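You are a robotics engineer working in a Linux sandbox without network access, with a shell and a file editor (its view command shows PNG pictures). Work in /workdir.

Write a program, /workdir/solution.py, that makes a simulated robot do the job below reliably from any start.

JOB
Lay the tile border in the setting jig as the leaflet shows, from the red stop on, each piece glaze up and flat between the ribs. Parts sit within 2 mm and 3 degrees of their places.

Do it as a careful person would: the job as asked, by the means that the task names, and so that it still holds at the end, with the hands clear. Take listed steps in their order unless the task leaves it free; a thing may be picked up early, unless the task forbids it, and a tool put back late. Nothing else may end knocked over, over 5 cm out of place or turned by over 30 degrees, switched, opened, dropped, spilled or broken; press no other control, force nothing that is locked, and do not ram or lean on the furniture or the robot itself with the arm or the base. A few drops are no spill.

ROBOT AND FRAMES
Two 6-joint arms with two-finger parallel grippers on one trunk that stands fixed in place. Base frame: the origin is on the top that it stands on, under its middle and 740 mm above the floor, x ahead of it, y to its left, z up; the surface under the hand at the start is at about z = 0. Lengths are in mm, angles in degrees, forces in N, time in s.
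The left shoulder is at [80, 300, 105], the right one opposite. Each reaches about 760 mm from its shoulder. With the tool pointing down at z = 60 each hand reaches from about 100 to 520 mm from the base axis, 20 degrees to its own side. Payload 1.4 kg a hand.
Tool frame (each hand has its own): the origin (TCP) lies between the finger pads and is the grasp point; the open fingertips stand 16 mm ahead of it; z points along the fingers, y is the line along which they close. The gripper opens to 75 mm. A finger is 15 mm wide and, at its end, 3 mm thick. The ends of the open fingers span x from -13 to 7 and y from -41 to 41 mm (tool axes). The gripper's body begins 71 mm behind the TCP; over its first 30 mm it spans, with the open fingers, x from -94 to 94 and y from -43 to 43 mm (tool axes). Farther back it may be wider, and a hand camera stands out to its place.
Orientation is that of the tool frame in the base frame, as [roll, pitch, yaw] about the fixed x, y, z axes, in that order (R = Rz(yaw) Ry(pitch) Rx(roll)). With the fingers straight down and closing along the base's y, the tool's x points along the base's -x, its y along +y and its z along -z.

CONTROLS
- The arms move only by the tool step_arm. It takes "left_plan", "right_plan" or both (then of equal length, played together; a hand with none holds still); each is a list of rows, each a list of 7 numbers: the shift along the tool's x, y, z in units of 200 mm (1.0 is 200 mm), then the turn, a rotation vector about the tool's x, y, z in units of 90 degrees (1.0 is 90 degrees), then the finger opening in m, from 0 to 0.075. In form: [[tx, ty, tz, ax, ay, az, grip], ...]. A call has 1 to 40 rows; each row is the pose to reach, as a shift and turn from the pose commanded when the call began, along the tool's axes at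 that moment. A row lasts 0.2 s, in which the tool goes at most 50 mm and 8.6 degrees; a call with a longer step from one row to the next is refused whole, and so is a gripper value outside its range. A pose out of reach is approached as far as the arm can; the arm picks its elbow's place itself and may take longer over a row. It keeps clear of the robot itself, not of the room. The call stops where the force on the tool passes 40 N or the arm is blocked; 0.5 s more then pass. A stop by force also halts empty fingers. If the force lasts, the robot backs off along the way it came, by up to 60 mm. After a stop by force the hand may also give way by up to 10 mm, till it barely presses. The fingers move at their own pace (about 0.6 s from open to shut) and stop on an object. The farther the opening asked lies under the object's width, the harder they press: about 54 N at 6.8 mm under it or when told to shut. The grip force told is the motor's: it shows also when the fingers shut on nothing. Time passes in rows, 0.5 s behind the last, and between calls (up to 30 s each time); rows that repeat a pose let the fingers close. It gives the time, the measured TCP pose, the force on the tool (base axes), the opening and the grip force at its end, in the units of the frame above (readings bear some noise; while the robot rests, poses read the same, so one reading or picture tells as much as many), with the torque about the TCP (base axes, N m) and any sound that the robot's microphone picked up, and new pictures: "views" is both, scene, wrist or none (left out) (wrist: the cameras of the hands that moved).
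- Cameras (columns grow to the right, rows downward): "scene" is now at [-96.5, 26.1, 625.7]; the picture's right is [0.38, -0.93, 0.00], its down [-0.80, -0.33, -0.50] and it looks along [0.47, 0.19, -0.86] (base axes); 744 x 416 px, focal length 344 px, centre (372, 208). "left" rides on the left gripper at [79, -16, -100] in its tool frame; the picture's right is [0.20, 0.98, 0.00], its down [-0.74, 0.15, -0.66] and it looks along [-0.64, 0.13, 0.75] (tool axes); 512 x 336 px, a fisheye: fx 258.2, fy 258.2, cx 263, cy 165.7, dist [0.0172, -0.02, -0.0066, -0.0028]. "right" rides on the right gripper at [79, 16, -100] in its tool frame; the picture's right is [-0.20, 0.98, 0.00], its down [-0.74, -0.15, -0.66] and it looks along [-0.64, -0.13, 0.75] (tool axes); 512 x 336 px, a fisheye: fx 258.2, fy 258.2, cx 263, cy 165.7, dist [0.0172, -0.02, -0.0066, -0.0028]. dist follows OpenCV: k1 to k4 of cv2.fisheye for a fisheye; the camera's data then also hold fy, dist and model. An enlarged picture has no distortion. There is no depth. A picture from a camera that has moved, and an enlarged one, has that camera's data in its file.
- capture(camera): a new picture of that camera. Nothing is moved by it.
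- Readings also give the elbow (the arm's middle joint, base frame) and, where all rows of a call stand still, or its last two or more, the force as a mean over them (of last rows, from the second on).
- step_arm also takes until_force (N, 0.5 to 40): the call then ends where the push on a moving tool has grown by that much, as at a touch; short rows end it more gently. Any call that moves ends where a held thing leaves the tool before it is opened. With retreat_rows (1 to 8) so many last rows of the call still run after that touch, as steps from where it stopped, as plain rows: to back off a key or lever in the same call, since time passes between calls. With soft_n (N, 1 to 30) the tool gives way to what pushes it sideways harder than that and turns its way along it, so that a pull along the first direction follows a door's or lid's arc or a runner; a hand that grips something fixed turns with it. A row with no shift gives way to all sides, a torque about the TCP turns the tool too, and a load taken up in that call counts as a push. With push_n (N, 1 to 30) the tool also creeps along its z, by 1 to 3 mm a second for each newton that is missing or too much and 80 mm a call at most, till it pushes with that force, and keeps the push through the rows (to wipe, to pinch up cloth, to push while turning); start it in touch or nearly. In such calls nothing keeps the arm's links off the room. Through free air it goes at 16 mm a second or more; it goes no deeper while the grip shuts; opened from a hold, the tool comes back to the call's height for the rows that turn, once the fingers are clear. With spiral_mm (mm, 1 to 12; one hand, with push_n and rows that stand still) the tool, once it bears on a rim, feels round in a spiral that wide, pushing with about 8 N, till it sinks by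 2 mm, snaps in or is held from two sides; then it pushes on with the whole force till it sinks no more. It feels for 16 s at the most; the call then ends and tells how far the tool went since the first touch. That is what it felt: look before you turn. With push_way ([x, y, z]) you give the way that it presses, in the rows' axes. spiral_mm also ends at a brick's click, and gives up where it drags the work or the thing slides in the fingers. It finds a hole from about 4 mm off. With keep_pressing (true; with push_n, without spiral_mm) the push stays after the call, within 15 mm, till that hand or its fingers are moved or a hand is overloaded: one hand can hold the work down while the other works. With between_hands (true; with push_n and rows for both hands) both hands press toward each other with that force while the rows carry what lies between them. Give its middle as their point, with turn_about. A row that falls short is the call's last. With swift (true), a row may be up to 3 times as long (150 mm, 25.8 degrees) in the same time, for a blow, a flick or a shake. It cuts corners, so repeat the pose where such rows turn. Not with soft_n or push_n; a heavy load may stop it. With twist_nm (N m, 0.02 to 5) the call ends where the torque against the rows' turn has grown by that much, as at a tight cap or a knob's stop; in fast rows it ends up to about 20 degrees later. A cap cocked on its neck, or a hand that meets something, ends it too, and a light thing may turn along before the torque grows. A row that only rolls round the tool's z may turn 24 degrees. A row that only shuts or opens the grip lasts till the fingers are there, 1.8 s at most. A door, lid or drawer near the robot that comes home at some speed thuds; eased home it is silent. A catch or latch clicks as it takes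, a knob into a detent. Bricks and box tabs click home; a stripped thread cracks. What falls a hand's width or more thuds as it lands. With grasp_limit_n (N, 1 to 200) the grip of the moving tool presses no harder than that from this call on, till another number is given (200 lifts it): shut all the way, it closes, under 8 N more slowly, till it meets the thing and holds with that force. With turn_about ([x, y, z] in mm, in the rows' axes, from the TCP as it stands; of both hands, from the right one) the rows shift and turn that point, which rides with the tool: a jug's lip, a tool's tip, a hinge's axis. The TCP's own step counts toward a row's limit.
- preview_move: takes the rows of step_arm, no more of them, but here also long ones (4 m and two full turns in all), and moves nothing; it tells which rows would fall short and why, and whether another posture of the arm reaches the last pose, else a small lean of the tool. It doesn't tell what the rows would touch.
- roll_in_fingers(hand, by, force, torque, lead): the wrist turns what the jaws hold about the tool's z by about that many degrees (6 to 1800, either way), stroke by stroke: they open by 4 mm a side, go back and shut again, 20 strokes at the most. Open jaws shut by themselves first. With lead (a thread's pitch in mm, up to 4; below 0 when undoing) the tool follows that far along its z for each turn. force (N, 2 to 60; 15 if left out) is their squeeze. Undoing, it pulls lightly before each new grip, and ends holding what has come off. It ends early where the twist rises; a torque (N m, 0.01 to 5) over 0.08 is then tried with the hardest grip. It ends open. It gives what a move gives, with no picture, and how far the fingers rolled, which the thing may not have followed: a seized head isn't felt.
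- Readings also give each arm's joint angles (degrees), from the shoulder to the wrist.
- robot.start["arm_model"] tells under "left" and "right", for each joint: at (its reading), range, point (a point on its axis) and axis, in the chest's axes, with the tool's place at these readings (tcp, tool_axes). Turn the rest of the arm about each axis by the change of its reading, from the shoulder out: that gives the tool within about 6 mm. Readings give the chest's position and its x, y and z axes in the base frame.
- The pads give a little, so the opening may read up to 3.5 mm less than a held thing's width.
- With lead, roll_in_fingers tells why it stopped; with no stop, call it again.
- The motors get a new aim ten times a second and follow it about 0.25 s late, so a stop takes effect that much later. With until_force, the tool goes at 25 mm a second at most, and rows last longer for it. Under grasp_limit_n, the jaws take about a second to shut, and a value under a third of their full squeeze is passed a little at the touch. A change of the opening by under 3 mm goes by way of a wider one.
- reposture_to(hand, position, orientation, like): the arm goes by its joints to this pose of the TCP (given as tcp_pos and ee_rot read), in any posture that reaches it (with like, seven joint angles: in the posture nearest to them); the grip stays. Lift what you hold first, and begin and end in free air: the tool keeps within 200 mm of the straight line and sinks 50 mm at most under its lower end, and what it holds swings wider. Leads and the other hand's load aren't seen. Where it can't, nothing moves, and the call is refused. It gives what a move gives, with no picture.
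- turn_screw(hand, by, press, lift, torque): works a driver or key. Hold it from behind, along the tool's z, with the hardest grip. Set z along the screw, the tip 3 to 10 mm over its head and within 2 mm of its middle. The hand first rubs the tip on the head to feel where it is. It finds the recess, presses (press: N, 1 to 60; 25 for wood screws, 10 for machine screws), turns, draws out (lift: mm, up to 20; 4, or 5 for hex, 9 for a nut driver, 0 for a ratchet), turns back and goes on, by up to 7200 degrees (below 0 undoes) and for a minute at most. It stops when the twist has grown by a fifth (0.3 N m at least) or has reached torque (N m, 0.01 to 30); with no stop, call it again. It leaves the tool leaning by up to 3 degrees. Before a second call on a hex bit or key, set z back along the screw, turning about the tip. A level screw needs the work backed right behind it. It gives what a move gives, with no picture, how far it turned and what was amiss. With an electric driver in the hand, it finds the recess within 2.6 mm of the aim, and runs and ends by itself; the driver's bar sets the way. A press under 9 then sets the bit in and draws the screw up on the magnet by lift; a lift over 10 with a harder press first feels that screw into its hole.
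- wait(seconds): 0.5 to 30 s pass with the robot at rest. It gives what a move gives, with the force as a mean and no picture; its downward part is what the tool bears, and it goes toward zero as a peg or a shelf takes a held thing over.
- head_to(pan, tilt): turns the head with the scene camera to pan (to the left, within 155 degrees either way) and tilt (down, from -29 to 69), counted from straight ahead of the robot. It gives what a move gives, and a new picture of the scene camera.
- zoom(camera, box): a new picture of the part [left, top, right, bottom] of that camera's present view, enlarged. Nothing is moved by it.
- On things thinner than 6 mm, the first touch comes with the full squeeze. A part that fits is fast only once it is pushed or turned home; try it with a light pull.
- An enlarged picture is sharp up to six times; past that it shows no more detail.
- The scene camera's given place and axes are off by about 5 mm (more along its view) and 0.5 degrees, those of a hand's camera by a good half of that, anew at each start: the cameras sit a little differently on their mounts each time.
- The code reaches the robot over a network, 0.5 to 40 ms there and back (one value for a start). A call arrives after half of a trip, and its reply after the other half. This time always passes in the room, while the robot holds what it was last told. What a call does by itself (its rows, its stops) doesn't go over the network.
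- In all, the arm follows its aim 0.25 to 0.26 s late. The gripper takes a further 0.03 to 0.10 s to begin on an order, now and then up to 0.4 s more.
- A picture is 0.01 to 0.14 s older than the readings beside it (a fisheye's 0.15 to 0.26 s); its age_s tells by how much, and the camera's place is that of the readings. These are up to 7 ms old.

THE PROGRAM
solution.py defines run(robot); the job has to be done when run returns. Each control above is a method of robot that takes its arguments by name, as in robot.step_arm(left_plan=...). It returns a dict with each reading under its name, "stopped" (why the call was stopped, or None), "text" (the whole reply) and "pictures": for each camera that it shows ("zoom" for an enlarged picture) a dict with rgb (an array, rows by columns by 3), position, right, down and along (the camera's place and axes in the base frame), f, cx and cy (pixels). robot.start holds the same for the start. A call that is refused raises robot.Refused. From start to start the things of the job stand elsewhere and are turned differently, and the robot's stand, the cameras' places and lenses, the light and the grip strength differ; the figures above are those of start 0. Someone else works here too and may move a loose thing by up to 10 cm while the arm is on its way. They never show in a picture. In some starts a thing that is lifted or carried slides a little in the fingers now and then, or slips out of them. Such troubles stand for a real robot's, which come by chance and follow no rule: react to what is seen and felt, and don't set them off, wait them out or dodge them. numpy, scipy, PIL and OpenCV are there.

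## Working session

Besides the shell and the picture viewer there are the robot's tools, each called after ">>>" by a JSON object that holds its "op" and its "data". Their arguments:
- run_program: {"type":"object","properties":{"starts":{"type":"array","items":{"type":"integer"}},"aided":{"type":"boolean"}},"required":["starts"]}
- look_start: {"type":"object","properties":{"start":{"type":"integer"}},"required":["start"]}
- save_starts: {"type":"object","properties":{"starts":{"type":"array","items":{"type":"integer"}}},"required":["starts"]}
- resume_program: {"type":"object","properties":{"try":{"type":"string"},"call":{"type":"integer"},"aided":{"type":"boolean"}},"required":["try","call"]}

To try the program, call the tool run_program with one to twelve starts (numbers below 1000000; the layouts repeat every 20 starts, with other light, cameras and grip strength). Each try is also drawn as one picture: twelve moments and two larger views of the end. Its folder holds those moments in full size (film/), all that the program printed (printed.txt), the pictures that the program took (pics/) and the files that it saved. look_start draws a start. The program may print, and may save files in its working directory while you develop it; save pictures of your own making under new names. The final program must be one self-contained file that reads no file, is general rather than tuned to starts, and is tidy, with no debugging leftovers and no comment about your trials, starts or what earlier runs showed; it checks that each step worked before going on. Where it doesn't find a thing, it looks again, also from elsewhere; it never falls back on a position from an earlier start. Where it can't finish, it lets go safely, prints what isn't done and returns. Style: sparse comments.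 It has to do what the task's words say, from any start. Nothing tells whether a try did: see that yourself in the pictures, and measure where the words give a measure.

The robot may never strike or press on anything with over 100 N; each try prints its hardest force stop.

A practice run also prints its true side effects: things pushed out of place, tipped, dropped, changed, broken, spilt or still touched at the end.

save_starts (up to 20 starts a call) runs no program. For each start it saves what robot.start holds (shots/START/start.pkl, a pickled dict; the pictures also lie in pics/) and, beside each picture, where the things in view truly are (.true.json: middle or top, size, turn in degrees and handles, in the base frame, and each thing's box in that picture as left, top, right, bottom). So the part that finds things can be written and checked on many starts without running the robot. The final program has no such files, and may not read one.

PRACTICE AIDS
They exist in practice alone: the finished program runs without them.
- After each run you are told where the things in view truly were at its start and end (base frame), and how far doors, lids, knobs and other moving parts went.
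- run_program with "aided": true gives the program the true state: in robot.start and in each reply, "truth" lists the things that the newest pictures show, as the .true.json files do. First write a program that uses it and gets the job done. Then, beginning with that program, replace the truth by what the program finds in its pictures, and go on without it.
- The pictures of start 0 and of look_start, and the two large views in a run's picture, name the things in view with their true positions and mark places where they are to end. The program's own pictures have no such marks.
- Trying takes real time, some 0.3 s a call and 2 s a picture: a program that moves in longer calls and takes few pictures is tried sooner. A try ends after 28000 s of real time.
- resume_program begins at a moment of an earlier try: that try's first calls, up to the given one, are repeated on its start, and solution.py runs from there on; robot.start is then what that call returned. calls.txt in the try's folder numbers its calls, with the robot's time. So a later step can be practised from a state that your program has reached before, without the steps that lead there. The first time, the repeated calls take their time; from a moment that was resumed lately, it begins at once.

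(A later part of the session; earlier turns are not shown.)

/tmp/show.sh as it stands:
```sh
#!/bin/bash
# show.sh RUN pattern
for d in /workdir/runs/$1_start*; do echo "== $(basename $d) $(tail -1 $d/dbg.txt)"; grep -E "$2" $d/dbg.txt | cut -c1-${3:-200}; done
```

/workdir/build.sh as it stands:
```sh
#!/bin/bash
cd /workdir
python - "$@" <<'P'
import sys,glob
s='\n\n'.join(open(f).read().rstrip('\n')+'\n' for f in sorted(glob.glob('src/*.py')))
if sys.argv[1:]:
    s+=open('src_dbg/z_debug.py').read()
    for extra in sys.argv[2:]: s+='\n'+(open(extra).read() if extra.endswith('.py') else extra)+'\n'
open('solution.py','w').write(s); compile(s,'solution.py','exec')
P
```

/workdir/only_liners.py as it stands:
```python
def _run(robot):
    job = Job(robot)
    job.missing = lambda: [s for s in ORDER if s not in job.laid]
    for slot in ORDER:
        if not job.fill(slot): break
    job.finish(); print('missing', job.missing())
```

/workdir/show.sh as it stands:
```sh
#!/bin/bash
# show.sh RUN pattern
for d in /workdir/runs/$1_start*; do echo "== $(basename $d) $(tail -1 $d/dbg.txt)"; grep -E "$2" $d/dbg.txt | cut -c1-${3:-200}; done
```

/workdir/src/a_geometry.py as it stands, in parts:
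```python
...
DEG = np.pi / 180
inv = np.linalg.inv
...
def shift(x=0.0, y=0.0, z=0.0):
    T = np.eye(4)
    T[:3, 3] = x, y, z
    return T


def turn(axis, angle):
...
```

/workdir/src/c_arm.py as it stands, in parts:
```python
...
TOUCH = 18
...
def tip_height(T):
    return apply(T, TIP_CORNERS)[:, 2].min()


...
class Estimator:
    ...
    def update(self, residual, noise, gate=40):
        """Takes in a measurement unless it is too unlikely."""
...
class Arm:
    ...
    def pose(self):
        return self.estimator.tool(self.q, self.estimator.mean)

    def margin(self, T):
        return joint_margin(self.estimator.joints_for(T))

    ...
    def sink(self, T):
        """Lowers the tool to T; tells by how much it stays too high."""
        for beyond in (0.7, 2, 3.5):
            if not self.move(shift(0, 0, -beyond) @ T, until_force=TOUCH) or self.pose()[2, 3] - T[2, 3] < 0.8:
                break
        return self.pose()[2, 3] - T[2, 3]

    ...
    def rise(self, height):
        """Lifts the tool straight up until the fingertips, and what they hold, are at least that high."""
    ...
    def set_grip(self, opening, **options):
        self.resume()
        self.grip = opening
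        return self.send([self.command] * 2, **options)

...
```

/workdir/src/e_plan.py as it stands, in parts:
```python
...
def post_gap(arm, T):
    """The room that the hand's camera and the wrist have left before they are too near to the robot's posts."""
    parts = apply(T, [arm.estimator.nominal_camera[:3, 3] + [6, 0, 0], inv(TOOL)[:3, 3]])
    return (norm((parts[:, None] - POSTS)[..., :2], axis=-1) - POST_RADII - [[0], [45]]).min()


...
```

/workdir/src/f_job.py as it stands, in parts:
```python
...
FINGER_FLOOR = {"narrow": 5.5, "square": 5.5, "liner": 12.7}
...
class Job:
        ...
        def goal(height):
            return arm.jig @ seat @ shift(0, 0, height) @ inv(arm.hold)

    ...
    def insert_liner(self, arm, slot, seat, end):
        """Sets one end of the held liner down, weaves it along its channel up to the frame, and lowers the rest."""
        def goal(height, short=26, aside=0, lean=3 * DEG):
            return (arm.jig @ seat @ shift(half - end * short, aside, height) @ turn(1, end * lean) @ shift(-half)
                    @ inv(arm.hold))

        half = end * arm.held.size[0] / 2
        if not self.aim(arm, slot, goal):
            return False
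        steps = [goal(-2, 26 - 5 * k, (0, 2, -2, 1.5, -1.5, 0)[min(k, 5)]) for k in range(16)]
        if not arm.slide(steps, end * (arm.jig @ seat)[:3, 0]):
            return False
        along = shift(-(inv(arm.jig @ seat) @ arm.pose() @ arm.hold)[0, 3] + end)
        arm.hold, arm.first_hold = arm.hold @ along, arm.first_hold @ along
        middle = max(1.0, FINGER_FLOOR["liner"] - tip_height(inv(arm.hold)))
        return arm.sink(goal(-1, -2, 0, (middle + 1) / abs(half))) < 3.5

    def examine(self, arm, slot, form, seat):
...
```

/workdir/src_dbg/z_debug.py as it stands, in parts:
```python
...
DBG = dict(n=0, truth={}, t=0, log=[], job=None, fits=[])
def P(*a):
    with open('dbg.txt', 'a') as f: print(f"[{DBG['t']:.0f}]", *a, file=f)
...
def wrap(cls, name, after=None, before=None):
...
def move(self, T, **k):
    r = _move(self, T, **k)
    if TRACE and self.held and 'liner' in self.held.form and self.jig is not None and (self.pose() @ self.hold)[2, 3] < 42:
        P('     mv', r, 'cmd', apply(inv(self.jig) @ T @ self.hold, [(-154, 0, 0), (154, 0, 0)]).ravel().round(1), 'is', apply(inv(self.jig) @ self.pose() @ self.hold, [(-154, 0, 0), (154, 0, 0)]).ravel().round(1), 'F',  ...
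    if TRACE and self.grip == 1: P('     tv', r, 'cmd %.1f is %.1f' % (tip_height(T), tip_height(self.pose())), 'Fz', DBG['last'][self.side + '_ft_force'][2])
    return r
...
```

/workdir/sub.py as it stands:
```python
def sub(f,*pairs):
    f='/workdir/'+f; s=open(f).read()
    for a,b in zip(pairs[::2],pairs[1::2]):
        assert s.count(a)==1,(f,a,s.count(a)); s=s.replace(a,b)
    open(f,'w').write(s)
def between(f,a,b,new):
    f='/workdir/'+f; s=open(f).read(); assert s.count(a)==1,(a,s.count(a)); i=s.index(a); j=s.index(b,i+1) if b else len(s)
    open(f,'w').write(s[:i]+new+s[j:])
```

```bash
cd /workdir && cp -r src /tmp/src_022 && ./show.sh 022 "TROUBLE|PICK|STOPPED|TEXT|INSERT|FEEL|ODD|SLID|grasped|SOUND" 170
```

```text
== 022_start10 [511] calls 250 looks 22 real 736 cpu 68
[154] PICK call 55 right  black liner [ 346.69 -218.29    4.  ] spin 180 tilt 8 relay [140.  20.]
[185] grasped 15.8 liner hold [-0.46 -0.   -0.45  0.   -0.31  0.  ]
[207] PICK call 81 left  black liner [130.5   11.49   0.  ] spin 0 tilt 0 
[251] grasped 15.9 liner hold [0.76 0.   0.15 0.   0.06 0.  ]
[286]   INSERT True (1,) [-0.64  0.65  3.41  0.24  2.24  0.1 ] [ 0.   0.7  0.1 -0.1  0.2 -0.1]
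[309]   FEEL ends [-0.22 -0.43] y -0.25 TRUE black pencil liner [0.01 0.29] z[22.0, 44.0] mid 0.0 tilt 0
[326] PICK call 154 right  black liner [ 351.53 -164.88    4.  ] spin 180 tilt 8 relay [185.  20.]
[372] grasped 15.5 liner hold [-0.4  -0.   -0.41  0.   -0.32  0.  ]
[394] PICK call 182 left  black liner [176.55  11.13   0.  ] spin 0 tilt 0 
[437] grasped 15.4 liner hold [-0.33  0.    0.57  0.   -0.07  0.  ]
[476]   INSERT True (1,) [-0.19 -0.61  3.46  0.44  2.55  0.33] [ 0.   0.7  0.1 -0.1  0.  -0. ]
[498]   FEEL ends [-0.06  0.03] y -0.69 TRUE black pencil liner [-0.01 -0.29] z[22.0, 44.0] mid 0.0 tilt 0
== 022_start12 [490] calls 241 looks 22 real 675 cpu 65
[148] PICK call 55 right  black liner [ 368.15 -329.38    0.  ] spin 180 tilt 0 relay [140. -20.]
[179] grasped 15.4 liner hold [-0.3   0.   -0.11  0.   -0.11  0.  ]
[201] PICK call 81 left  black liner [144.49 -15.87   0.  ] spin 0 tilt 8 
[246] grasped 15.6 liner hold [ 0.34  0.   -0.6   0.   -0.14  0.  ]
[278]   INSERT True (-1,) [-0.48  0.29  4.31  0.34 -2.54 -0.01] [-0.   0.5  0.  -0.1  0.1 -0.1]
[300]   FEEL ends [0.29 0.22] y 0.20 TRUE black pencil liner [0.01 0.29] z[22.0, 44.0] mid 0.0 tilt 0
[317] PICK call 153 right  black liner [ 368.05 -174.76    4.  ] spin 0 tilt 0 relay [110.   0.]
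[361] grasped 15.6 liner hold [-0.11  0.    0.85  0.    0.3   0.  ]
[384] PICK call 180 left  black liner [115.47   4.53   0.  ] spin 180 tilt 8 
[425] grasped 15.6 liner hold [ 0.14 -0.    0.15  0.    0.06  0.  ]
[456]   INSERT True (1,) [ 0.31 -0.22  2.55  0.38  2.63  0.21] [ 0.  -0.1 -0.   0.  -0.2 -0.1]
[478]   FEEL ends [ 0.04 -0.21] y -0.20 TRUE black pencil liner [0.93 0.06] z[22.0, 44.0] mid 0.0 tilt 0
== 022_start13 [401] calls 195 looks 22 real 612 cpu 61
[143] PICK call 53 left  black liner [ 274.19 -128.42    4.  ] spin 0 tilt 8 
[194] grasped 15.8 liner hold [-0.57  0.   -0.48  0.    0.15  0.  ]
[228]   INSERT True (-1,) [-0.27 -0.38  2.85 -0.11 -2.15  0.1 ] [-0.   0.4  0.  -0.1  0.1 -0. ]
[250]   FEEL ends [0.33 0.54] y 0.67 TRUE black pencil liner [0.  0.4] z[22.0, 44.0] mid 0.0 tilt 0
[266] PICK call 126 left  black liner [ 273.82 -180.13    4.  ] spin 0 tilt 24 
[324] grasped 15.8 liner hold [ 0.33  0.   -0.01  0.   -0.01  0.  ]
[366]   INSERT True (1,) [-0.41 -0.01  5.04  0.16  2.74  0.1 ] [-0.   0.4  0.  -0.1  0.3 -0.1]
[388]   FEEL ends [0.62 0.63] y 0.35 TRUE black pencil liner [ 0.  -0.4] z[22.0, 44.0] mid 0.0 tilt 0
== 022_start15 [559] calls 276 looks 23 real 768 cpu 79
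[138] PICK call 51 right  black liner [ 346.43 -158.98    4.  ] spin 0 tilt 0 relay [140. -20.]
[169] grasped 15.7 liner hold [0.09 0.   0.8  0.   0.11 0.  ]
[190] PICK call 77 left  black liner [132.62 -22.49   0.  ] spin 180 tilt 0 
[234] grasped 15.5 liner hold [ 0.   -0.    0.04  0.    0.02  0.  ]
[236] STOPPED step_arm 98 stopped in row 7 (left hand): the held thing left the tool; the commanded pose is now the measured one
[236] TROUBLE the black liner is not in the fingers call 98 pic 14
[255] PICK call 110 left  black liner [139.71 -11.93   0.  ] spin 180 tilt 8 
[299] grasped 15.6 liner hold [-0.06 -0.    0.25  0.    0.02  0.  ]
[331]   INSERT True (1,) [-0.38  0.01  3.22  0.29  2.32  0.1 ] [ 0.  -0.1  0.   0.   0.2  0.1]
[353]   FEEL ends [0.39 0.17] y 0.72 TRUE black pencil liner [0.  0.4] z[22.0, 44.0] mid 0.0 tilt 0
[370] PICK call 176 right  black liner [ 350.83 -251.59    4.  ] spin 0 tilt 0 relay [125. -20.]
[418] grasped 15.5 liner hold [-0.36  0.   -0.22  0.   -0.24  0.  ]
[440] PICK call 206 left  black liner [118.12 -21.78   0.  ] spin 0 tilt 8 
[483] grasped 15.7 liner hold [-0.06  0.   -0.45  0.    0.15  0.  ]
[524]   INSERT True (-1,) [-0.39  0.02  6.22 -0.27 -1.92 -0.14] [-0.  -0.  -0.  -0.   0.2 -0.1]
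[549]   FEEL ends [0.22 0.02] y -1.02 TRUE black pencil liner [ 0.  -0.4] z[22.0, 44.0] mid 0.0 tilt 0
== 022_start17 [554] calls 265 looks 27 real 770 cpu 92
[128] TROUBLE the right arm could not be calibrated call 49 pic 11
[202] PICK call 76 right  black liner [ 325.48 -283.66    0.  ] spin 0 tilt 0 relay [125. -20.]
[238] grasped 15.6 liner hold [ 0.12  0.   -0.4   0.    0.05  0.  ]
[259] PICK call 105 left  black liner [124.05 -24.88   0.  ] spin 180 tilt 0 
[302] grasped 15.5 liner hold [ 0.34 -0.    0.4   0.    0.24  0.  ]
[332]   INSERT True (1,) [0.48 0.35 2.23 0.45 2.26 0.01] [-0.  -0.2  0.   0.  -0.  -0.1]
[355]   FEEL ends [0.34 0.34] y 0.35 TRUE black pencil liner [-0.17  0.34] z[22.0, 44.0] mid 0.0 tilt 0
[372] PICK call 173 right  black liner [ 322.48 -132.15    4.  ] spin 0 tilt 0 relay [110.   0.]
[423] grasped 15.9 liner hold [-0.73  0.   -0.34  0.   -0.18  0.  ]
[444] PICK call 202 left  black liner [108.84  -4.46   0.  ] spin 180 tilt 0 
[486] grasped 15.6 liner hold [-0.71  0.   -0.11  0.   -0.33  0.  ]
[519]   INSERT True (1,) [ 0.23  0.91  0.41  0.23  2.33 -0.23] [ 0.  -0.2  0.   0.   0.1 -0.1]
[544]   FEEL ends [-0.01 -0.26] y -0.70 TRUE black pencil liner [0.11 0.66] z[22.0, 44.0] mid 0.0 tilt 0
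== 022_start19 [364] calls 191 looks 20 real 503 cpu 35
[152] PICK call 53 right  black liner [ 310.73 -197.13    4.  ] spin 0 tilt 8 
[177] grasped 15.5 liner hold [ 0.62  0.    0.4   0.   -0.2   0.  ]
[216]   INSERT True (-1,) [ 0.84  0.75  5.73  0.21 -2.91 -0.2 ] [-0.  -0.1 -0.1  0.   0.5  0.2]
[241]   FEEL ends [ 0.09 -0.17] y 0.50 TRUE black pencil liner [-0.39  0.39] z[22.0, 44.0] mid 0.0 tilt 0
[241] PICK call 116 right  black liner [ 299.73 -405.64    0.  ] spin 180 tilt 8 
[263] grasped 15.7 liner hold [-0.62  0.    0.73 -0.   -0.04 -0.  ]
[321]   INSERT True (1,) [-0.03  0.69  1.25 -0.11  1.59 -0.07] [ 0.   0.5 -0.  -0.1 -0.5  0.4]
[349]   FEEL ends [0.23 0.05] y 0.70 TRUE black pencil liner [0.37 0.61] z[22.0, 44.0] mid 0.0 tilt 0
== 022_start7 [437] calls 213 looks 21 real 641 cpu 60
[148] PICK call 54 left  black liner [ 326.37 -122.73    4.  ] spin 180 tilt 8 
[193] grasped 15.5 liner hold [-0.73  0.    0.39  0.   -0.06  0.  ]
[227]   INSERT True (1,) [-0.29  1.58  1.23  0.03  2.45 -0.32] [-0.  -0.2  0.   0.  -0.2 -0.1]
[251]   FEEL ends [ 0.25 -0.62] y 0.57 TRUE black pencil liner [0.  0.4] z[22.0, 44.0] mid 0.0 tilt 0
[263] PICK call 123 right  black liner [ 283.25 -306.17    0.  ] spin 0 tilt 0 relay [140.  20.]
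[309] grasped 15.6 liner hold [ 0.15  0.   -0.6   0.   -0.19  0.  ]
[332] PICK call 151 left  black liner [136.55  17.12   0.  ] spin 180 tilt 0 
[374] grasped 15.7 liner hold [-0.64  0.    0.03  0.    0.09  0.  ]
[403]   INSERT True (1,) [-0.84  0.37  0.96 -0.17  2.23  0.11] [-0.  -0.3  0.   0.   0.2  0.2]
[428]   FEEL ends [-0.26 -0.82] y 0.11 TRUE black pencil liner [ 0.  -0.4] z[22.0, 44.0] mid 0.0 tilt 0
== 022_start8 [499] calls 239 looks 22 real 734 cpu 75
[158] PICK call 56 right  black liner [ 372.36 -207.26    4.  ] spin 0 tilt 8 relay [185.   0.]
[190] grasped 15.6 liner hold [-0.84  0.   -0.23  0.   -0.33  0.  ]
[210] PICK call 80 left  black liner [178.88  -4.54   0.  ] spin 180 tilt 0 
[252] grasped 15.6 liner hold [-0.32  0.   -0.26  0.    0.    0.  ]
[284]   INSERT True (1,) [ 0.04 -0.37  3.61 -0.22  2.12 -0.03] [-0.  -0.4  0.1  0.1 -0.4 -0.2]
[306]   FEEL ends [-0.47 -0.02] y -0.17 TRUE black pencil liner [ 0.86 -0.03] z[22.0, 44.0] mid 0.0 tilt 0
[321] PICK call 149 right  black liner [ 370.12 -152.59    4.  ] spin 0 tilt 8 relay [140.   0.]
[369] grasped 15.6 liner hold [-0.12  0.    0.01  0.   -0.06  0.  ]
[390] PICK call 176 left  black liner [134.09  -5.48   0.  ] spin 180 tilt 0 
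[433] grasped 15.3 liner hold [-0.36  0.   -0.32  0.   -0.    0.  ]
[465]   INSERT True (1,) [-0.26 -0.02  3.85  0.18  2.38  0.2 ] [-0.  -0.3  0.   0.  -0.2 -0.1]
[487]   FEEL ends [-0.28  0.29] y -0.42 TRUE black pencil liner [ 0.11 -0.23] z[22.0, 44.0] mid 0.0 tilt 0
```

```bash
cd /workdir && ./show.sh 022 "inspect|LOCATE" 190 | awk '{print}' | sed 's/TRUE black pencil liner/T/; s/  */ /g' | head -90
```

```text
== 022_start10 [511] calls 250 looks 22 real 736 cpu 68
[179] LOCATE [ 355.21 -214.89 4.3 0. 0. 175.44] rough [ 355.68 -209.51 4. ] T [356.0, -220.0, 15.0] yaw -5.0 tilt 0 z [4.0, 26.0]
[243] LOCATE [ 131.21 14.98 0.5 -0. -0. -121.57] rough [135.44 12.52 0. ] T [140.0, 29.0, 11.0] yaw 59.0 tilt 0 z [0.0, 22.0]
[262] inspect [ 3. -1.81 34.49 -0.38 -0.28 -0.18] tips 9.6 [ 0. 0.7 0.1 -0.1 0. -0.1] T [11.03 2.17] z[54.0, 81.0] mid 35.0 tilt 1
[267] inspect [-26.98 -0.95 21.93 -0.23 3.41 -0.08] tips 9.6 [-0. 0.7 0.1 -0.1 0.2 -0.1] T [41.1 1.41] z[38.0, 74.0] mid 23.0 tilt 3
[365] LOCATE [ 359.95 -159.9 4.15 0. 0. 175.71] rough [ 360.3 -155.94 4. ] T [361.0, -166.0, 15.0] yaw -5.0 tilt 0 z [4.0, 26.0]
[431] LOCATE [ 176.63 14.61 0.46 -0. -0. -121.51] rough [181.28 11.92 0. ] T [186.0, 27.0, 11.0] yaw 59.0 tilt 0 z [0.0, 22.0]
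[446] inspect [ 4.49 1.32 32.34 -0.5 -0.42 -0.24] tips 10.0 [-0. 0.7 0.1 -0.1 0. 0. ] T [ 6.65 -1.05] z[53.0, 79.0] mid 33.0 tilt 1
[450] inspect [-26.41 0.23 24.04 0.13 2.82 -0.16] tips 10.0 [-0. 0.7 0.1 -0.1 0. -0. ] T [37.33 -0.53] z[40.0, 75.0] mid 25.0 tilt 2
== 022_start12 [490] calls 241 looks 22 real 675 cpu 65
[173] LOCATE [ 363.65 -331.67 -0.59 0. 0. 176.19] rough [ 363.6 -332.44 0. ] T [363.0, -328.0, 11.0] yaw 177.0 tilt 0 z [0.0, 22.0]
[238] LOCATE [155.62 -16.85 1.13 0. 0. -79.87] rough [154.83 -16.99 0. ] T [144.0, -27.0, 11.0] yaw -80.0 tilt 0 z [0.0, 22.0]
[256] inspect [-0.55 -1.74 34.25 0.09 0.47 -0.22] tips 8.9 [ 0. 0.5 0. -0.1 0.1 -0.1] T [-10.16 1.91] z[56.0, 78.0] mid 34.0 tilt 0
[260] inspect [24.62 0.33 23.88 0.04 -2.82 0.04] tips 8.9 [-0. 0.5 0. -0.1 0.1 -0.1] T [-34.76 -0.66] z[37.0, 78.0] mid 24.0 tilt 3
[355] LOCATE [ 363.33 -175.93 3.19 0. 0. 0.5 ] rough [ 363.36 -177.98 4. ] T [364.0, -175.0, 15.0] yaw 1.0 tilt 0 z [4.0, 26.0]
[419] LOCATE [125.11 3.21 1.55 0. 0. 99.67] rough [125.87 3.35 0. ] T [114.0, -4.0, 11.0] yaw 100.0 tilt 0 z [0.0, 22.0]
[435] inspect [-0.58 0.26 34.57 -0.14 -0.31 -0.07] tips 9.6 [-0. -0.3 0. 0. -0.1 -0.1] T [-7.61 0.14] z[56.0, 79.0] mid 35.0 tilt 1
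[438] inspect [-25.16 0.43 23.13 -0.14 2.66 -0.11] tips 9.6 [ 0. -0.1 0. 0. -0.2 -0.1] T [-32.31 0.73] z[37.0, 77.0] mid 24.0 tilt 3
== 022_start13 [401] calls 195 looks 22 real 612 cpu 61
[184] LOCATE [ 278.76 -136.04 6.58 0. 0. 179.64] rough [ 278.76 -134.66 4. ] T [275.0, -127.0, 15.0] yaw 0.0 tilt 0 z [4.0, 26.0]
[207] inspect [ 4.33 4.1 36.32 1.08 -0.68 -0.38] tips 9.1 [-0. 0.4 0. -0.1 0. -0.1] T [5. 4.4] z[55.0, 81.0] mid 35.0 tilt 2
[213] inspect [24.1 0.75 23.08 -0.01 -2.77 0.14] tips 9.1 [-0. 0.4 0. -0.1 0.1 -0. ] T [25. 1.4] z[36.0, 73.0] mid 21.0 tilt 3
[317] LOCATE [ 278.24 -191.21 8.66 0. 0. 179.54] rough [ 278.26 -186.67 4. ] T [275.0, -181.0, 15.0] yaw 0.0 tilt 0 z [4.0, 26.0]
[338] inspect [ 5.96 4.77 34.53 1.19 -0.9 -0.33] tips 9.3 [ 0. 0.5 0. -0.1 0.1 0. ] T [7. 4.6] z[52.0, 80.0] mid 33.0 tilt 2
[344] inspect [-26.14 -0.46 22.61 -0.03 3.11 -0.22] tips 9.3 [-0. 0.4 0. -0.1 0.3 -0.1] T [-25. -0.4] z[36.0, 73.0] mid 21.0 tilt 3
== 022_start15 [559] calls 276 looks 23 real 768 cpu 79
[163] LOCATE [ 355. -166.81 4.41 0. 0. 4.04] rough [ 354.22 -156. 4. ] T [362.0, -165.0, 15.0] yaw 4.0 tilt 0 z [4.0, 26.0]
[226] LOCATE [142.6 -24.81 0.55 0. 0. 38.65] rough [146.61 -29.6 0. ] T [148.0, -16.0, 11.0] yaw 40.0 tilt 0 z [0.0, 22.0]
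[293] LOCATE [151.87 -16.66 0.57 0. 0. 38.55] rough [153.67 -18.82 0. ] T [148.0, -16.0, 11.0] yaw 39.0 tilt 0 z [0.0, 22.0]
[308] inspect [-1.43 1.93 35.11 0.46 0.13 -0.24] tips 9.7 [-0. -0.2 0. 0. 0.1 0.2] T [ 7. -1.6] z[56.0, 80.0] mid 35.0 tilt 0
[312] inspect [-24.22 -0.61 23.51 0.21 3.04 0.18] tips 9.7 [-0. -0.1 0. 0. 0.2 0.1] T [30. 1.4] z[37.0, 76.0] mid 23.0 tilt 3
[408] LOCATE [ 359.41 -259.08 4.53 0. 0. 3.27] rough [ 358.87 -249.35 4. ] T [365.0, -259.0, 15.0] yaw 3.0 tilt 0 z [4.0, 26.0]
[477] LOCATE [127.56 -24.55 0.96 0. 0. 38.81] rough [132.08 -29.94 0. ] T [134.0, -16.0, 11.0] yaw 39.0 tilt 0 z [0.0, 22.0]
[494] inspect [ 1.97 1.12 33.52 -0.15 -0.45 -0.45] tips 9.1 [-0. 0. -0. -0. 0.1 -0.2] T [-9. -1.4] z[50.0, 76.0] mid 30.0 tilt 1
[498] inspect [27.14 -0.03 22.96 -0.07 -3.18 -0.18] tips 9.1 [-0. 0. -0. -0. 0.2 -0.1] T [-34. -0.4] z[32.0, 74.0] mid 20.0 tilt 4
== 022_start17 [554] calls 265 looks 27 real 770 cpu 92
[230] LOCATE [ 327.27 -279.69 -1.51 0. 0. 5.48] rough [ 327.07 -277.68 0. ] T [327.0, -277.0, 11.0] yaw 5.0 tilt 0 z [0.0, 22.0]
[295] LOCATE [129.61 -25.87 2.42 0. 0. 79.41] rough [124.05 -24.88 0. ] T [124.0, -17.0, 11.0] yaw 80.0 tilt 0 z [0.0, 22.0]
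[315] inspect [ 0.51 6.21 35.56 -0. 0.03 -0.01] tips 9.9 [-0. -0.2 0. 0. -0.1 -0. ] T [-8.84 -6.12] z[55.0, 82.0] mid 36.0 tilt 1
[318] inspect [-25.37 -0.37 23.22 -0.2 3.16 -0.07] tips 9.9 [-0. -0.1 0. 0. -0. -0.1] T [16.81 1.23] z[34.0, 77.0] mid 23.0 tilt 4
[416] LOCATE [ 323.55 -126.65 2.17 0. 0. 0.22] rough [ 323.55 -126.43 4. ] T [325.0, -127.0, 15.0] yaw 0.0 tilt 0 z [4.0, 26.0]
[479] LOCATE [113.41 -0.27 1.9 0. 0. 79.17] rough [111.91 0. 0. ] T [109.0, 3.0, 11.0] yaw 80.0 tilt 0 z [0.0, 22.0]
[498] inspect [-3.5 2.72 35.03 0.17 0.31 -0.37] tips 9.4 [ 0. -0.2 0. 0. 0. -0. ] T [ 1.22 -1.29] z[55.0, 82.0] mid 36.0 tilt 1
[500] inspect [-25. 0.16 25.71 -0.13 2.86 0.08] tips 9.4 [ 0. -0.2 0. 0. 0.1 -0.1] T [23.13 0.86] z[38.0, 79.0] mid 26.0 tilt 3
== 022_start19 [364] calls 191 looks 20 real 503 cpu 35
[170] LOCATE [ 310.48 -205.29 3.65 0. 0. 3.19] rough [ 309.72 -192.79 4. ] T [333.0, -201.0, 15.0] yaw 3.0 tilt 0 z [4.0, 26.0]
[187] inspect [ 0.93 0.09 33.32 -0.01 0.7 0.26] tips 10.0 [ 0. -0.2 0. 0. 0.4 0.2] T [11.63 -0.4 ] z[55.0, 78.0] mid 33.0 tilt 0
[192] inspect [24.42 2.15 23.38 -0.28 -2.91 0.18] tips 9.9 [ 0. -0.2 0. 0. 0.5 0.2] T [34.59 2. ] z[37.0, 77.0] mid 24.0 tilt 4
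[257] LOCATE [ 295.51 -410.81 0.59 0. 0. 159.78] rough [ 298.82 -401.6 0. ] T [313.0, -409.0, 11.0] yaw -20.0 tilt 0 z [0.0, 22.0]
[284] inspect [-3.39 -4.51 31.68 -0.91 0.5 -0.3 ] tips 10.3 [ 0. 0.5 0. -0.1 -0.5 0.4] T [-6.52 -5.51] z[51.0, 77.0] mid 31.0 tilt 1
[290] inspect [-27.54 -0.85 23.53 -0.05 3.12 0.03] tips 10.3 [ 0. 0.5 0. -0.1 -0.5 0.4] T [-30.59 -1.93] z[36.0, 76.0] mid 23.0 tilt 3
== 022_start7 [437] calls 213 looks 21 real 641 cpu 60
[187] LOCATE [ 312.22 -124.96 7.41 0. 0. 1.66] rough [ 312.15 -120.32 4. ] T [331.0, -121.0, 15.0] yaw 2.0 tilt 0 z [4.0, 26.0]
[208] inspect [-5.85 -3.51 36.52 -1.08 0.48 -0.85] tips 10.0 [ 0. -0.2 0. 0. -0.2 -0.1] T [3. 3.4] z[56.0, 81.0] mid 36.0 tilt 1
[212] inspect [-25.08 -0.66 22.52 -0.1 3.17 0.24] tips 10.0 [ 0. -0.2 0. 0. -0.2 -0.1] T [22. 1.4] z[34.0, 74.0] mid 21.0 tilt 3
[302] LOCATE [ 287.37 -306.55 0.76 0. 0. 13.41] rough [ 286.45 -302.56 0. ] T [289.0, -305.0, 11.0] yaw 14.0 tilt 0 z [0.0, 22.0]
[367] LOCATE [124.21 18.34 1.95 0. 0. 60.48] rough [122.19 19.49 0. ] T [141.0, 23.0, 11.0] yaw 60.0 tilt 0 z [0.0, 22.0]
[384] inspect [-2.14 1.71 32.77 0.75 0.36 0.17] tips 9.5 [ 0. -0.3 0. 0. 0.2 0.2] T [ 0. -1.4] z[51.0, 81.0] mid 33.0 tilt 2
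[388] inspect [-25.37 0.31 22.75 0.21 3.16 -0.02] tips 9.5 [ 0. -0.3 0. 0. 0.2 0.2] T [23. -0.4] z[33.0, 78.0] mid 22.0 tilt 4
== 022_start8 [499] calls 239 looks 22 real 734 cpu 75
[183] LOCATE [ 379.14 -211.53 4.48 0. 0. 2.12] rough [ 378.85 -201.6 4. ] T [382.0, -214.0, 15.0] yaw 2.0 tilt 0 z [4.0, 26.0]
[246] LOCATE [177.99 -5.75 -0.99 0. 0. 59.16] rough [180.91 -7.45 0. ] T [190.0, 0.0, 11.0] yaw 60.0 tilt 0 z [0.0, 22.0]
[263] inspect [-3.47 3.89 33.58 0.23 -0.14 -0.86] tips 9.2 [-0. -0.4 0. 0.1 -0.3 -0.3] T [1.89 3.83] z[55.0, 79.0] mid 34.0 tilt 0
[266] inspect [-24.46 -0.08 22.81 0.07 3.17 0.39] tips 9.2 [-0. -0.4 0. 0.1 -0.4 -0.2] T [-17.82 -0.2 ] z[36.0, 77.0] mid 23.0 tilt 4
[363] LOCATE [ 376.53 -155.83 4.39 0. 0. 2.43] rough [ 376.29 -147.06 4. ] T [380.0, -160.0, 15.0] yaw 2.0 tilt 0 z [4.0, 26.0]
[427] LOCATE [131.59 -6.32 -0.94 0. 0. 58.95] rough [135.78 -8.72 0. ] T [145.0, 0.0, 11.0] yaw 60.0 tilt 0 z [0.0, 22.0]
[443] inspect [-2.96 1.86 34.29 0.35 -0.25 -0.07] tips 9.1 [-0. -0.3 0. 0. -0.3 -0.1] T [3.78 1.89] z[56.0, 78.0] mid 34.0 tilt 0
[447] inspect [-24.63 -1.01 22.63 0.07 3.12 0.31] tips 9.1 [ 0. -0.3 0. 0. -0.2 -0.1] T [-16.9 -1.88] z[35.0, 74.0] mid 22.0 tilt 3
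```

```bash
cd /workdir && for s in 15 19 13; do echo == $s; grep -B7 "INSERT" runs/022_start$s/dbg.txt | cut -c1-170 | sed 's/  */ /g'; done | head -60; grep -B8 "LOCATE" runs/022_start15/dbg.txt | grep -E "tv|LOCATE|touch" | tail -8 | cut -c1-120
```

```text
== 15
[326] mv True cmd [ 154.6 -35. 14.1 -153. -35. -2. ] is [ 155.8 -34.4 12.7 -151.8 -35.4 -2.9] F [ 1.2 0.4 -1. ]
[328] mv True cmd [ 149.6 -35. 14.1 -158. -35. -2. ] is [ 150.8 -35.3 13. -156.7 -35.9 -3.2] F [ 0. -0.2 -2.3]
[329] mv True cmd [ 144.6 -35. 14.1 -163. -35. -2. ] is [ 146.7 -35.8 13.1 -160.8 -35.8 -3.2] F [ 1.1 1.1 -1.8]
[330] mv True cmd [ 139.6 -35. 14.1 -168. -35. -2. ] is [ 145.9 -35.1 18.1 -161.3 -35.5 -3.5] F [ 1.8 0.5 -1.4]
[330] slide True 9
[331] mv True cmd [ 151.9 -35. 6.2 -156. -35. -1.7] is [ 154.3 -34.8 9.5 -153.5 -35.3 -3. ] F [-0.5 -0.7 -2.3]
[331] sink 1 [-2.03 0.12 0.2 0.27 -0.84 -0.14]
[331] INSERT True (1,) [-0.38 0.01 3.22 0.29 2.32 0.1 ] [ 0. -0.1 0. 0. 0.2 0.1]
--
[519] mv True cmd [ 168. 35. -2. -139.6 35. 14.1] is [ 162.8 34.1 3.5 -144.8 34.7 19.1] F [-3.3 -0.9 -0.8]
[520] mv True cmd [ 173. 35. -2. -134.6 35. 14.1] is [ 163. 34.6 2.4 -144.4 33.9 21.8] F [-3.7 -0.2 -0.2]
[520] slide True 10
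[522] mv True cmd [ 156. 35. -1.7 -151.9 35. 7.5] is [ 154.1 34.6 1.8 -153.7 35.3 12.6] F [-0.6 1.2 0. ]
[523] mv True cmd [ 156. 35. -3. -151.9 35. 6.2] is [ 154.2 34.6 1.5 -153.6 35.3 12.3] F [-1.1 0.9 0.2]
[524] mv True cmd [ 156. 35. -4.5 -151.9 35. 4.7] is [ 154.3 34.7 1.1 -153.5 35.4 11.4] F [-0.2 0.2 -1. ]
[524] sink 3 [-1.32 0.15 -2.74 0.25 -0.2 0.17]
[524] INSERT True (-1,) [-0.39 0.02 6.22 -0.27 -1.92 -0.14] [-0. -0. -0. -0. 0.2 -0.1]
== 19
[211] mv True cmd [-173. -35. -2. 134.6 -35. 14.1] is [-166.4 -33.6 -2.6 140.8 -35. 19.7] F [ 2. 0.5 -0.7]
[212] mv True cmd [-178. -35. -2. 129.6 -35. 14.1] is [-166.8 -33.3 -2.2 140. -34.8 24.5] F [3.5 1.3 0.2]
[212] slide True 11
[214] mv True cmd [-156. -35. -1.7 151.9 -35. 5.8] is [-152.8 -33.9 -1.8 154.8 -35. 13.9] F [-0.7 -1.9 -3.1]
[215] mv True cmd [-156. -35. -3. 151.9 -35. 4.5] is [-152.9 -33.8 -1.9 154.7 -34.9 13.8] F [-1. -0.8 -0.3]
[216] mv True cmd [-156. -35. -4.5 151.9 -35. 3. ] is [-153. -33.7 -2.1 154.6 -34.8 13.6] F [ 1.3 0. -0.5]
[216] sink 3 [-2.59 0.7 -2.23 -0.18 -1.52 0.23]
[216] INSERT True (-1,) [ 0.84 0.75 5.73 0.21 -2.91 -0.2 ] [-0. -0.1 -0.1 0. 0.5 0.2]
--
[316] mv True cmd [-144.6 35. 14.1 163. 35. -2. ] is [-148.2 35.5 17.4 159.3 35.1 0.1] F [-2. -0.2 -1.7]
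[318] mv True cmd [-139.6 35. 14.1 168. 35. -2. ] is [-147.6 34.7 19.8 159.7 35. -0.4] F [-3.2 -1.9 -1.1]
[318] slide True 9
[319] mv True cmd [-151.9 35. 5.1 156. 35. -1.7] is [-153.8 35.5 8.8 154.1 35.5 -0.9] F [ 0.3 0.5 -0.8]
[320] mv True cmd [-151.9 35. 3.8 156. 35. -3. ] is [-153.6 35.9 7.9 154.2 35.5 -1.2] F [0.5 1.7 0.3]
[321] mv True cmd [-151.9 35. 2.3 156. 35. -4.5] is [-154. 35.9 5.5 153.9 35.5 -3. ] F [ 0.6 1.3 -0.6]
[321] sink 3 [-2.04 -0.73 0.94 -0.12 -0.33 0.06]
[321] INSERT True (1,) [-0.03 0.69 1.25 -0.11 1.59 -0.07] [ 0. 0.5 -0. -0.1 -0.5 0.4]
== 13
[223] mv True cmd [-148. -36.5 -2. 159.6 -36.5 14.1] is [-147.6 -36.3 -0.7 160. -35.3 14.1] F [ 1.3 0.4 -0.7]
[224] mv True cmd [-153. -35. -2. 154.6 -35. 14.1] is [-153.4 -35.7 -0.9 154.3 -34.3 12.3] F [ 0.4 0.1 -1.1]
[225] mv True cmd [-158. -35. -2. 149.6 -35. 14.1] is [-156.2 -35.7 -0.9 151.4 -34.6 14. ] F [ 2.5 0.8 -0.4]
[226] mv True cmd [-163. -35. -2. 144.6 -35. 14.1] is [-156.1 -35.3 -3. 151.2 -33.9 17.9] F [ 4.5 0.1 -0.3]
[226] slide True 8
[228] mv True cmd [-156. -35. -1.7 151.9 -35. 7.6] is [-154.2 -35.7 -2.9 153.6 -35.1 8.6] F [-0. 0.5 -1.9]
[228] sink 1 [-1.68 -0.33 0.59 0.12 -0.43 -0.09]
[228] INSERT True (-1,) [-0.27 -0.38 2.85 -0.11 -2.15 0.1 ] [-0. 0.4 0. -0.1 0.1 -0. ]
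--
[361] mv True cmd [-149.6 35. 14.1 158. 35. -2. ] is [-153.4 33.7 19.7 154. 34.6 -0.2] F [-2.1 -0.4 -0.8]
[362] mv True cmd [-144.6 35. 14.1 163. 35. -2. ] is [-152.8 32. 24.1 154.2 34.5 -0.3] F [-3.4 -1.1 0.1]
[362] slide True 8
[364] mv True cmd [-151.9 35. 7. 156. 35. -1.7] is [-153.9 34.9 14.7 153.8 35.2 -0.6] F [-0.2 -0. -0.2]
[365] mv True cmd [-151.9 35. 5.7 156. 35. -3. ] is [-154. 34.9 13.3 153.6 35. -1.4] F [ 0.1 1.5 -0.5]
[366] mv True cmd [-151.9 35. 4.2 156. 35. -4.5] is [-154.2 34.8 12.4 153.4 35.3 -2.3] F [0.1 0.6 0.6]
[366] sink 3 [ 2.44 -0.06 -0.5 -0.11 1.12 -0.16]
[366] INSERT True (1,) [-0.41 -0.01 5.04 0.16 2.74 0.1 ] [-0. 0.4 0. -0.1 0.3 -0.1]
[471]      tv True cmd 34.0 is 34.2 Fz 0.7
[472]      tv True cmd 26.0 is 27.4 Fz -0.2
[473]      tv True cmd 23.0 is 24.3 Fz 0.2
[474]      tv True cmd 20.0 is 23.0 Fz 2.3
[475]      tv True cmd 17.0 is 23.0 Fz 4.3
[475]   touch 7.0 4 tipz 23.0
[477]      tv True cmd 31.0 is 29.8 Fz -0.2
[477]   LOCATE [127.56 -24.55   0.96   0.     0.    38.81] rough [132.08 -29.94   0.  ] TRUE black pencil liner [134.0, 
```

```bash
cd /workdir && python - <<'P'
from sub import *
f='src/f_job.py'
sub(f,"""        middle = max(1.0, FINGER_FLOOR["liner"] - tip_height(inv(arm.hold)))
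        return arm.sink(goal(-1, -2, 0, (middle + 1) / abs(half))) < 3.5
""","""        lean = max(2, FINGER_FLOOR["liner"] - tip_height(inv(arm.hold)) + 1) / abs(half)
        for k in range(6):
            moved = arm.move(goal(-1, -3, 0, lean - 0.6 * DEG * k), until_force=TOUCH)
            high = arm.pose()[2, 3] - goal(-1, -3, 0, lean)[2, 3]
            if not moved or high < 1.2:
                break
        return high < 3.5
""")
P
cat > src_dbg/topple.py <<'P'
# dev only: lets a liner fall on its side
_lift = Job.lift
def lift(self, arm):
    if arm.held.form == 'liner' and DBG.get('toppled') != DBG.get('slot') and (arm.held.relayed or DBG['slot'] == 9):
        DBG['toppled'] = DBG['slot']
        arm.rise(arm.held.pose[2, 3] + 16)
        L = arm.pose() @ arm.hold; T0 = arm.pose()
        opts = [L @ turn(0, s * 48 * DEG) @ inv(arm.hold) for s in (1, -1)]
        opts = [T for T in opts if arm.margin(T) > 2 and post_gap(arm, T) > 0]
        if opts:
            T = opts[DBG['slot'] % len(opts)]
            arm.move(T); arm.set_grip(40); arm.move(T @ shift(0, 0, -25)); arm.move(shift(0, 0, 40) @ T0); arm.set_grip(0)
            P('TOPPLED')
    _lift(self, arm)
Job.lift = lift
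wrap(Job, 'fill', None, lambda j, s: DBG.update(slot=s))
P
./build.sh dbg only_liners.py src_dbg/topple.py "ORDER=[8,9]"
```

```text
(no output)
```

>>> {"op": "run_program", "data": {"starts": [6,8,19,12], "aided": true}}

```text
start 6: the program ran to its end; ended at 426 s after 234 calls; force stops 0; side effects: none; picture: runs/023_start6/film.png
truly, at the start (base frame, mm): setting jig middle [370.0, -280.0, 16.0], turned 167.0 degrees; blue narrow tile middle [249.0, 36.0, 10.0], turned -90.0 degrees; white square tile middle [333.0, 156.0, 10.0], turned 49.0 degrees; orange narrow tile middle [449.0, -476.0, 10.0], turned 20.0 degrees; green square tile middle [254.0, 136.0, 10.0], turned -88.0 degrees; orange narrow tile middle [424.0, 23.0, 10.0], turned 33.0 degrees; white square tile middle [260.0, -493.0, 10.0], turned -88.0 degrees; blue narrow tile middle [389.0, -477.0, 10.0], turned -81.0 degrees; green square tile middle [334.0, 31.0, 10.0], turned 0.0 degrees; black pencil liner middle [367.0, -557.0, 15.0], turned 5.0 degrees; black pencil liner middle [372.0, -611.0, 15.0], turned 5.0 degrees; grey square tile middle [443.0, 127.0, 10.0], turned -96.0 degrees; white narrow tile middle [326.0, -489.0, 10.0], turned 5.0 degrees; grey trim tray middle [366.0, -545.0, 7.0], turned -85.0 degrees; grey tile tray middle [346.0, 86.0, 7.0], turned -93.0 degrees; yellow t-shirt middle [660.0, 151.0, 34.0]
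truly, at the end (base frame, mm): setting jig middle [370.0, -280.0, 16.0], turned 167.0 degrees; blue narrow tile middle [261.0, 36.0, 10.0], turned -89.0 degrees; white square tile middle [343.0, 157.0, 10.0], turned 50.0 degrees; orange narrow tile middle [449.0, -476.0, 10.0], turned 20.0 degrees; green square tile middle [264.0, 136.0, 10.0], turned -87.0 degrees; orange narrow tile middle [436.0, 26.0, 10.0], turned 33.0 degrees; white square tile middle [260.0, -493.0, 10.0], turned -88.0 degrees; blue narrow tile middle [389.0, -478.0, 10.0], turned -81.0 degrees; green square tile middle [345.0, 32.0, 10.0], turned 0.0 degrees; black pencil liner middle [378.0, -245.0, 33.0], turned -13.0 degrees; black pencil liner middle [362.0, -314.0, 33.0], turned -13.0 degrees
Looking again: the black liner is not in the fingers.
missing []

start 8: the program ran to its end; ended at 561 s after 268 calls; force stops 0; side effects: none; picture: runs/023_start8/film.png
truly, at the start (base frame, mm): setting jig middle [381.0, 171.0, 16.0], turned 105.0 degrees; blue narrow tile middle [281.0, 472.0, 10.0], turned -86.0 degrees; white square tile middle [371.0, 562.0, 10.0], turned 21.0 degrees; orange narrow tile middle [497.0, -82.0, 10.0], turned -91.0 degrees; green square tile middle [279.0, 572.0, 10.0], turned -84.0 degrees; orange narrow tile middle [471.0, 475.0, 10.0], turned -91.0 degrees; white square tile middle [278.0, -89.0, 10.0], turned -91.0 degrees; blue narrow tile middle [394.0, -79.0, 10.0], turned 18.0 degrees; green square tile middle [376.0, 478.0, 10.0], turned -90.0 degrees; black pencil liner middle [380.0, -160.0, 15.0], turned 2.0 degrees; black pencil liner middle [382.0, -214.0, 15.0], turned 2.0 degrees; grey trim tray middle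 [380.0, -148.0, 7.0], turned -88.0 degrees; grey tile tray middle [375.0, 528.0, 7.0], turned -89.0 degrees; white narrow tile middle [344.0, -89.0, 10.0], turned 2.0 degrees; red t-shirt middle [670.0, -231.0, 34.0]; grey square tile middle [469.0, 575.0, 10.0], turned -92.0 degrees
truly, at the end (base frame, mm): setting jig middle [381.0, 171.0, 16.0], turned 105.0 degrees; blue narrow tile middle [281.0, 472.0, 10.0], turned -86.0 degrees; white square tile middle [371.0, 562.0, 10.0], turned 21.0 degrees; orange narrow tile middle [497.0, -82.0, 10.0], turned -91.0 degrees; green square tile middle [279.0, 572.0, 10.0], turned -84.0 degrees; orange narrow tile middle [471.0, 475.0, 10.0], turned -91.0 degrees; white square tile middle [278.0, -89.0, 10.0], turned -91.0 degrees; blue narrow tile middle [394.0, -79.0, 10.0], turned 18.0 degrees; green square tile middle [376.0, 478.0, 10.0], turned -90.0 degrees; black pencil liner middle [347.0, 162.0, 33.0], turned 105.0 degrees; black pencil liner middle [415.0, 181.0, 33.0], turned 105.0 degrees
Looking again: the black liner is not in the fingers.
missing []

start 19: the program ran to its end; ended at 968 s after 547 calls; force stops 0; side effects: none; picture: runs/023_start19/film.png
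truly, at the start (base frame, mm): setting jig middle [326.0, 82.0, 16.0], turned -1.0 degrees; blue narrow tile middle [198.0, 395.0, 10.0], turned -96.0 degrees; white square tile middle [307.0, 480.0, 10.0], turned -103.0 degrees; orange narrow tile middle [429.0, -118.0, 10.0], turned -85.0 degrees; green square tile middle [213.0, 494.0, 10.0], turned -94.0 degrees; orange narrow tile middle [385.0, 382.0, 10.0], turned 52.0 degrees; white square tile middle [229.0, -132.0, 10.0], turned -90.0 degrees; blue narrow tile middle [359.0, -122.0, 10.0], turned -83.0 degrees; green square tile middle [308.0, 401.0, 10.0], turned 37.0 degrees; black pencil liner middle [333.0, -201.0, 15.0], turned 3.0 degrees; black pencil liner middle [313.0, -409.0, 11.0], turned -20.0 degrees; grey trim tray middle [333.0, -189.0, 7.0], turned -87.0 degrees; grey square tile middle [401.0, 466.0, 10.0], turned -102.0 degrees; grey tile tray middle [300.0, 435.0, 7.0], turned -99.0 degrees; white narrow tile middle [295.0, -131.0, 10.0], turned 3.0 degrees; red t-shirt middle [620.0, -281.0, 34.0]
truly, at the end (base frame, mm): setting jig middle [326.0, 82.0, 16.0], turned -1.0 degrees; blue narrow tile middle [198.0, 395.0, 10.0], turned -96.0 degrees; white square tile middle [307.0, 480.0, 10.0], turned -103.0 degrees; orange narrow tile middle [429.0, -118.0, 10.0], turned -85.0 degrees; green square tile middle [213.0, 494.0, 10.0], turned -94.0 degrees; orange narrow tile middle [385.0, 382.0, 10.0], turned 52.0 degrees; white square tile middle [229.0, -132.0, 10.0], turned -90.0 degrees; blue narrow tile middle [359.0, -122.0, 10.0], turned -83.0 degrees; green square tile middle [308.0, 401.0, 10.0], turned 37.0 degrees; black pencil liner middle [325.0, 47.0, 33.0], turned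 -1.0 degrees; black pencil liner middle [314.0, -427.0, 8.0], turned -18.0 degrees
Looking again: the black liner is not in the fingers.
Looking again: there is no room to stand the liner up.
Looking again: there is no room to stand the liner up.
Looking again: there is no room to stand the liner up.
Looking again: there is no room to stand the liner up.
Looking again: there is no room to stand the liner up.
Looking again: there is no room to stand the liner up.
Looking again: there is no room to stand the liner up.
missing [9]

start 12: the program ran to its end; ended at 648 s after 319 calls; force stops 0; side effects: none; picture: runs/023_start12/film.png
truly, at the start (base frame, mm): setting jig middle [358.0, 181.0, 16.0], turned 160.0 degrees; blue narrow tile middle [252.0, 450.0, 10.0], turned -102.0 degrees; white square tile middle [375.0, 534.0, 10.0], turned -42.0 degrees; orange narrow tile middle [463.0, -97.0, 10.0], turned -87.0 degrees; green square tile middle [278.0, 546.0, 10.0], turned -100.0 degrees; orange narrow tile middle [435.0, 400.0, 10.0], turned -107.0 degrees; white square tile middle [263.0, -102.0, 10.0], turned -92.0 degrees; blue narrow tile middle [391.0, -115.0, 10.0], turned -73.0 degrees; green square tile middle [361.0, 426.0, 10.0], turned 128.0 degrees; black pencil liner middle [364.0, -175.0, 15.0], turned 1.0 degrees; black pencil liner middle [363.0, -328.0, 11.0], turned 177.0 degrees; grey trim tray middle [363.0, -163.0, 7.0], turned -89.0 degrees; white narrow tile middle [329.0, -104.0, 10.0], turned 1.0 degrees; grey tile tray middle [358.0, 478.0, 7.0], turned -105.0 degrees; red t-shirt middle [670.0, -231.0, 34.0]; grey square tile middle [461.0, 496.0, 10.0], turned -108.0 degrees
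truly, at the end (base frame, mm): setting jig middle [358.0, 181.0, 16.0], turned 160.0 degrees; blue narrow tile middle [252.0, 450.0, 10.0], turned -102.0 degrees; white square tile middle [375.0, 534.0, 10.0], turned -42.0 degrees; orange narrow tile middle [463.0, -97.0, 10.0], turned -87.0 degrees; green square tile middle [278.0, 546.0, 10.0], turned -100.0 degrees; orange narrow tile middle [435.0, 400.0, 10.0], turned -107.0 degrees; white square tile middle [263.0, -102.0, 10.0], turned -92.0 degrees; blue narrow tile middle [391.0, -115.0, 10.0], turned -73.0 degrees; green square tile middle [361.0, 426.0, 10.0], turned 128.0 degrees; black pencil liner middle [345.0, 148.0, 33.0], turned 160.0 degrees; black pencil liner middle [370.0, 214.0, 33.0], turned -20.0 degrees
Looking again: the black liner is not in the fingers.
Looking again: the black liner is not in the fingers.
missing []
```

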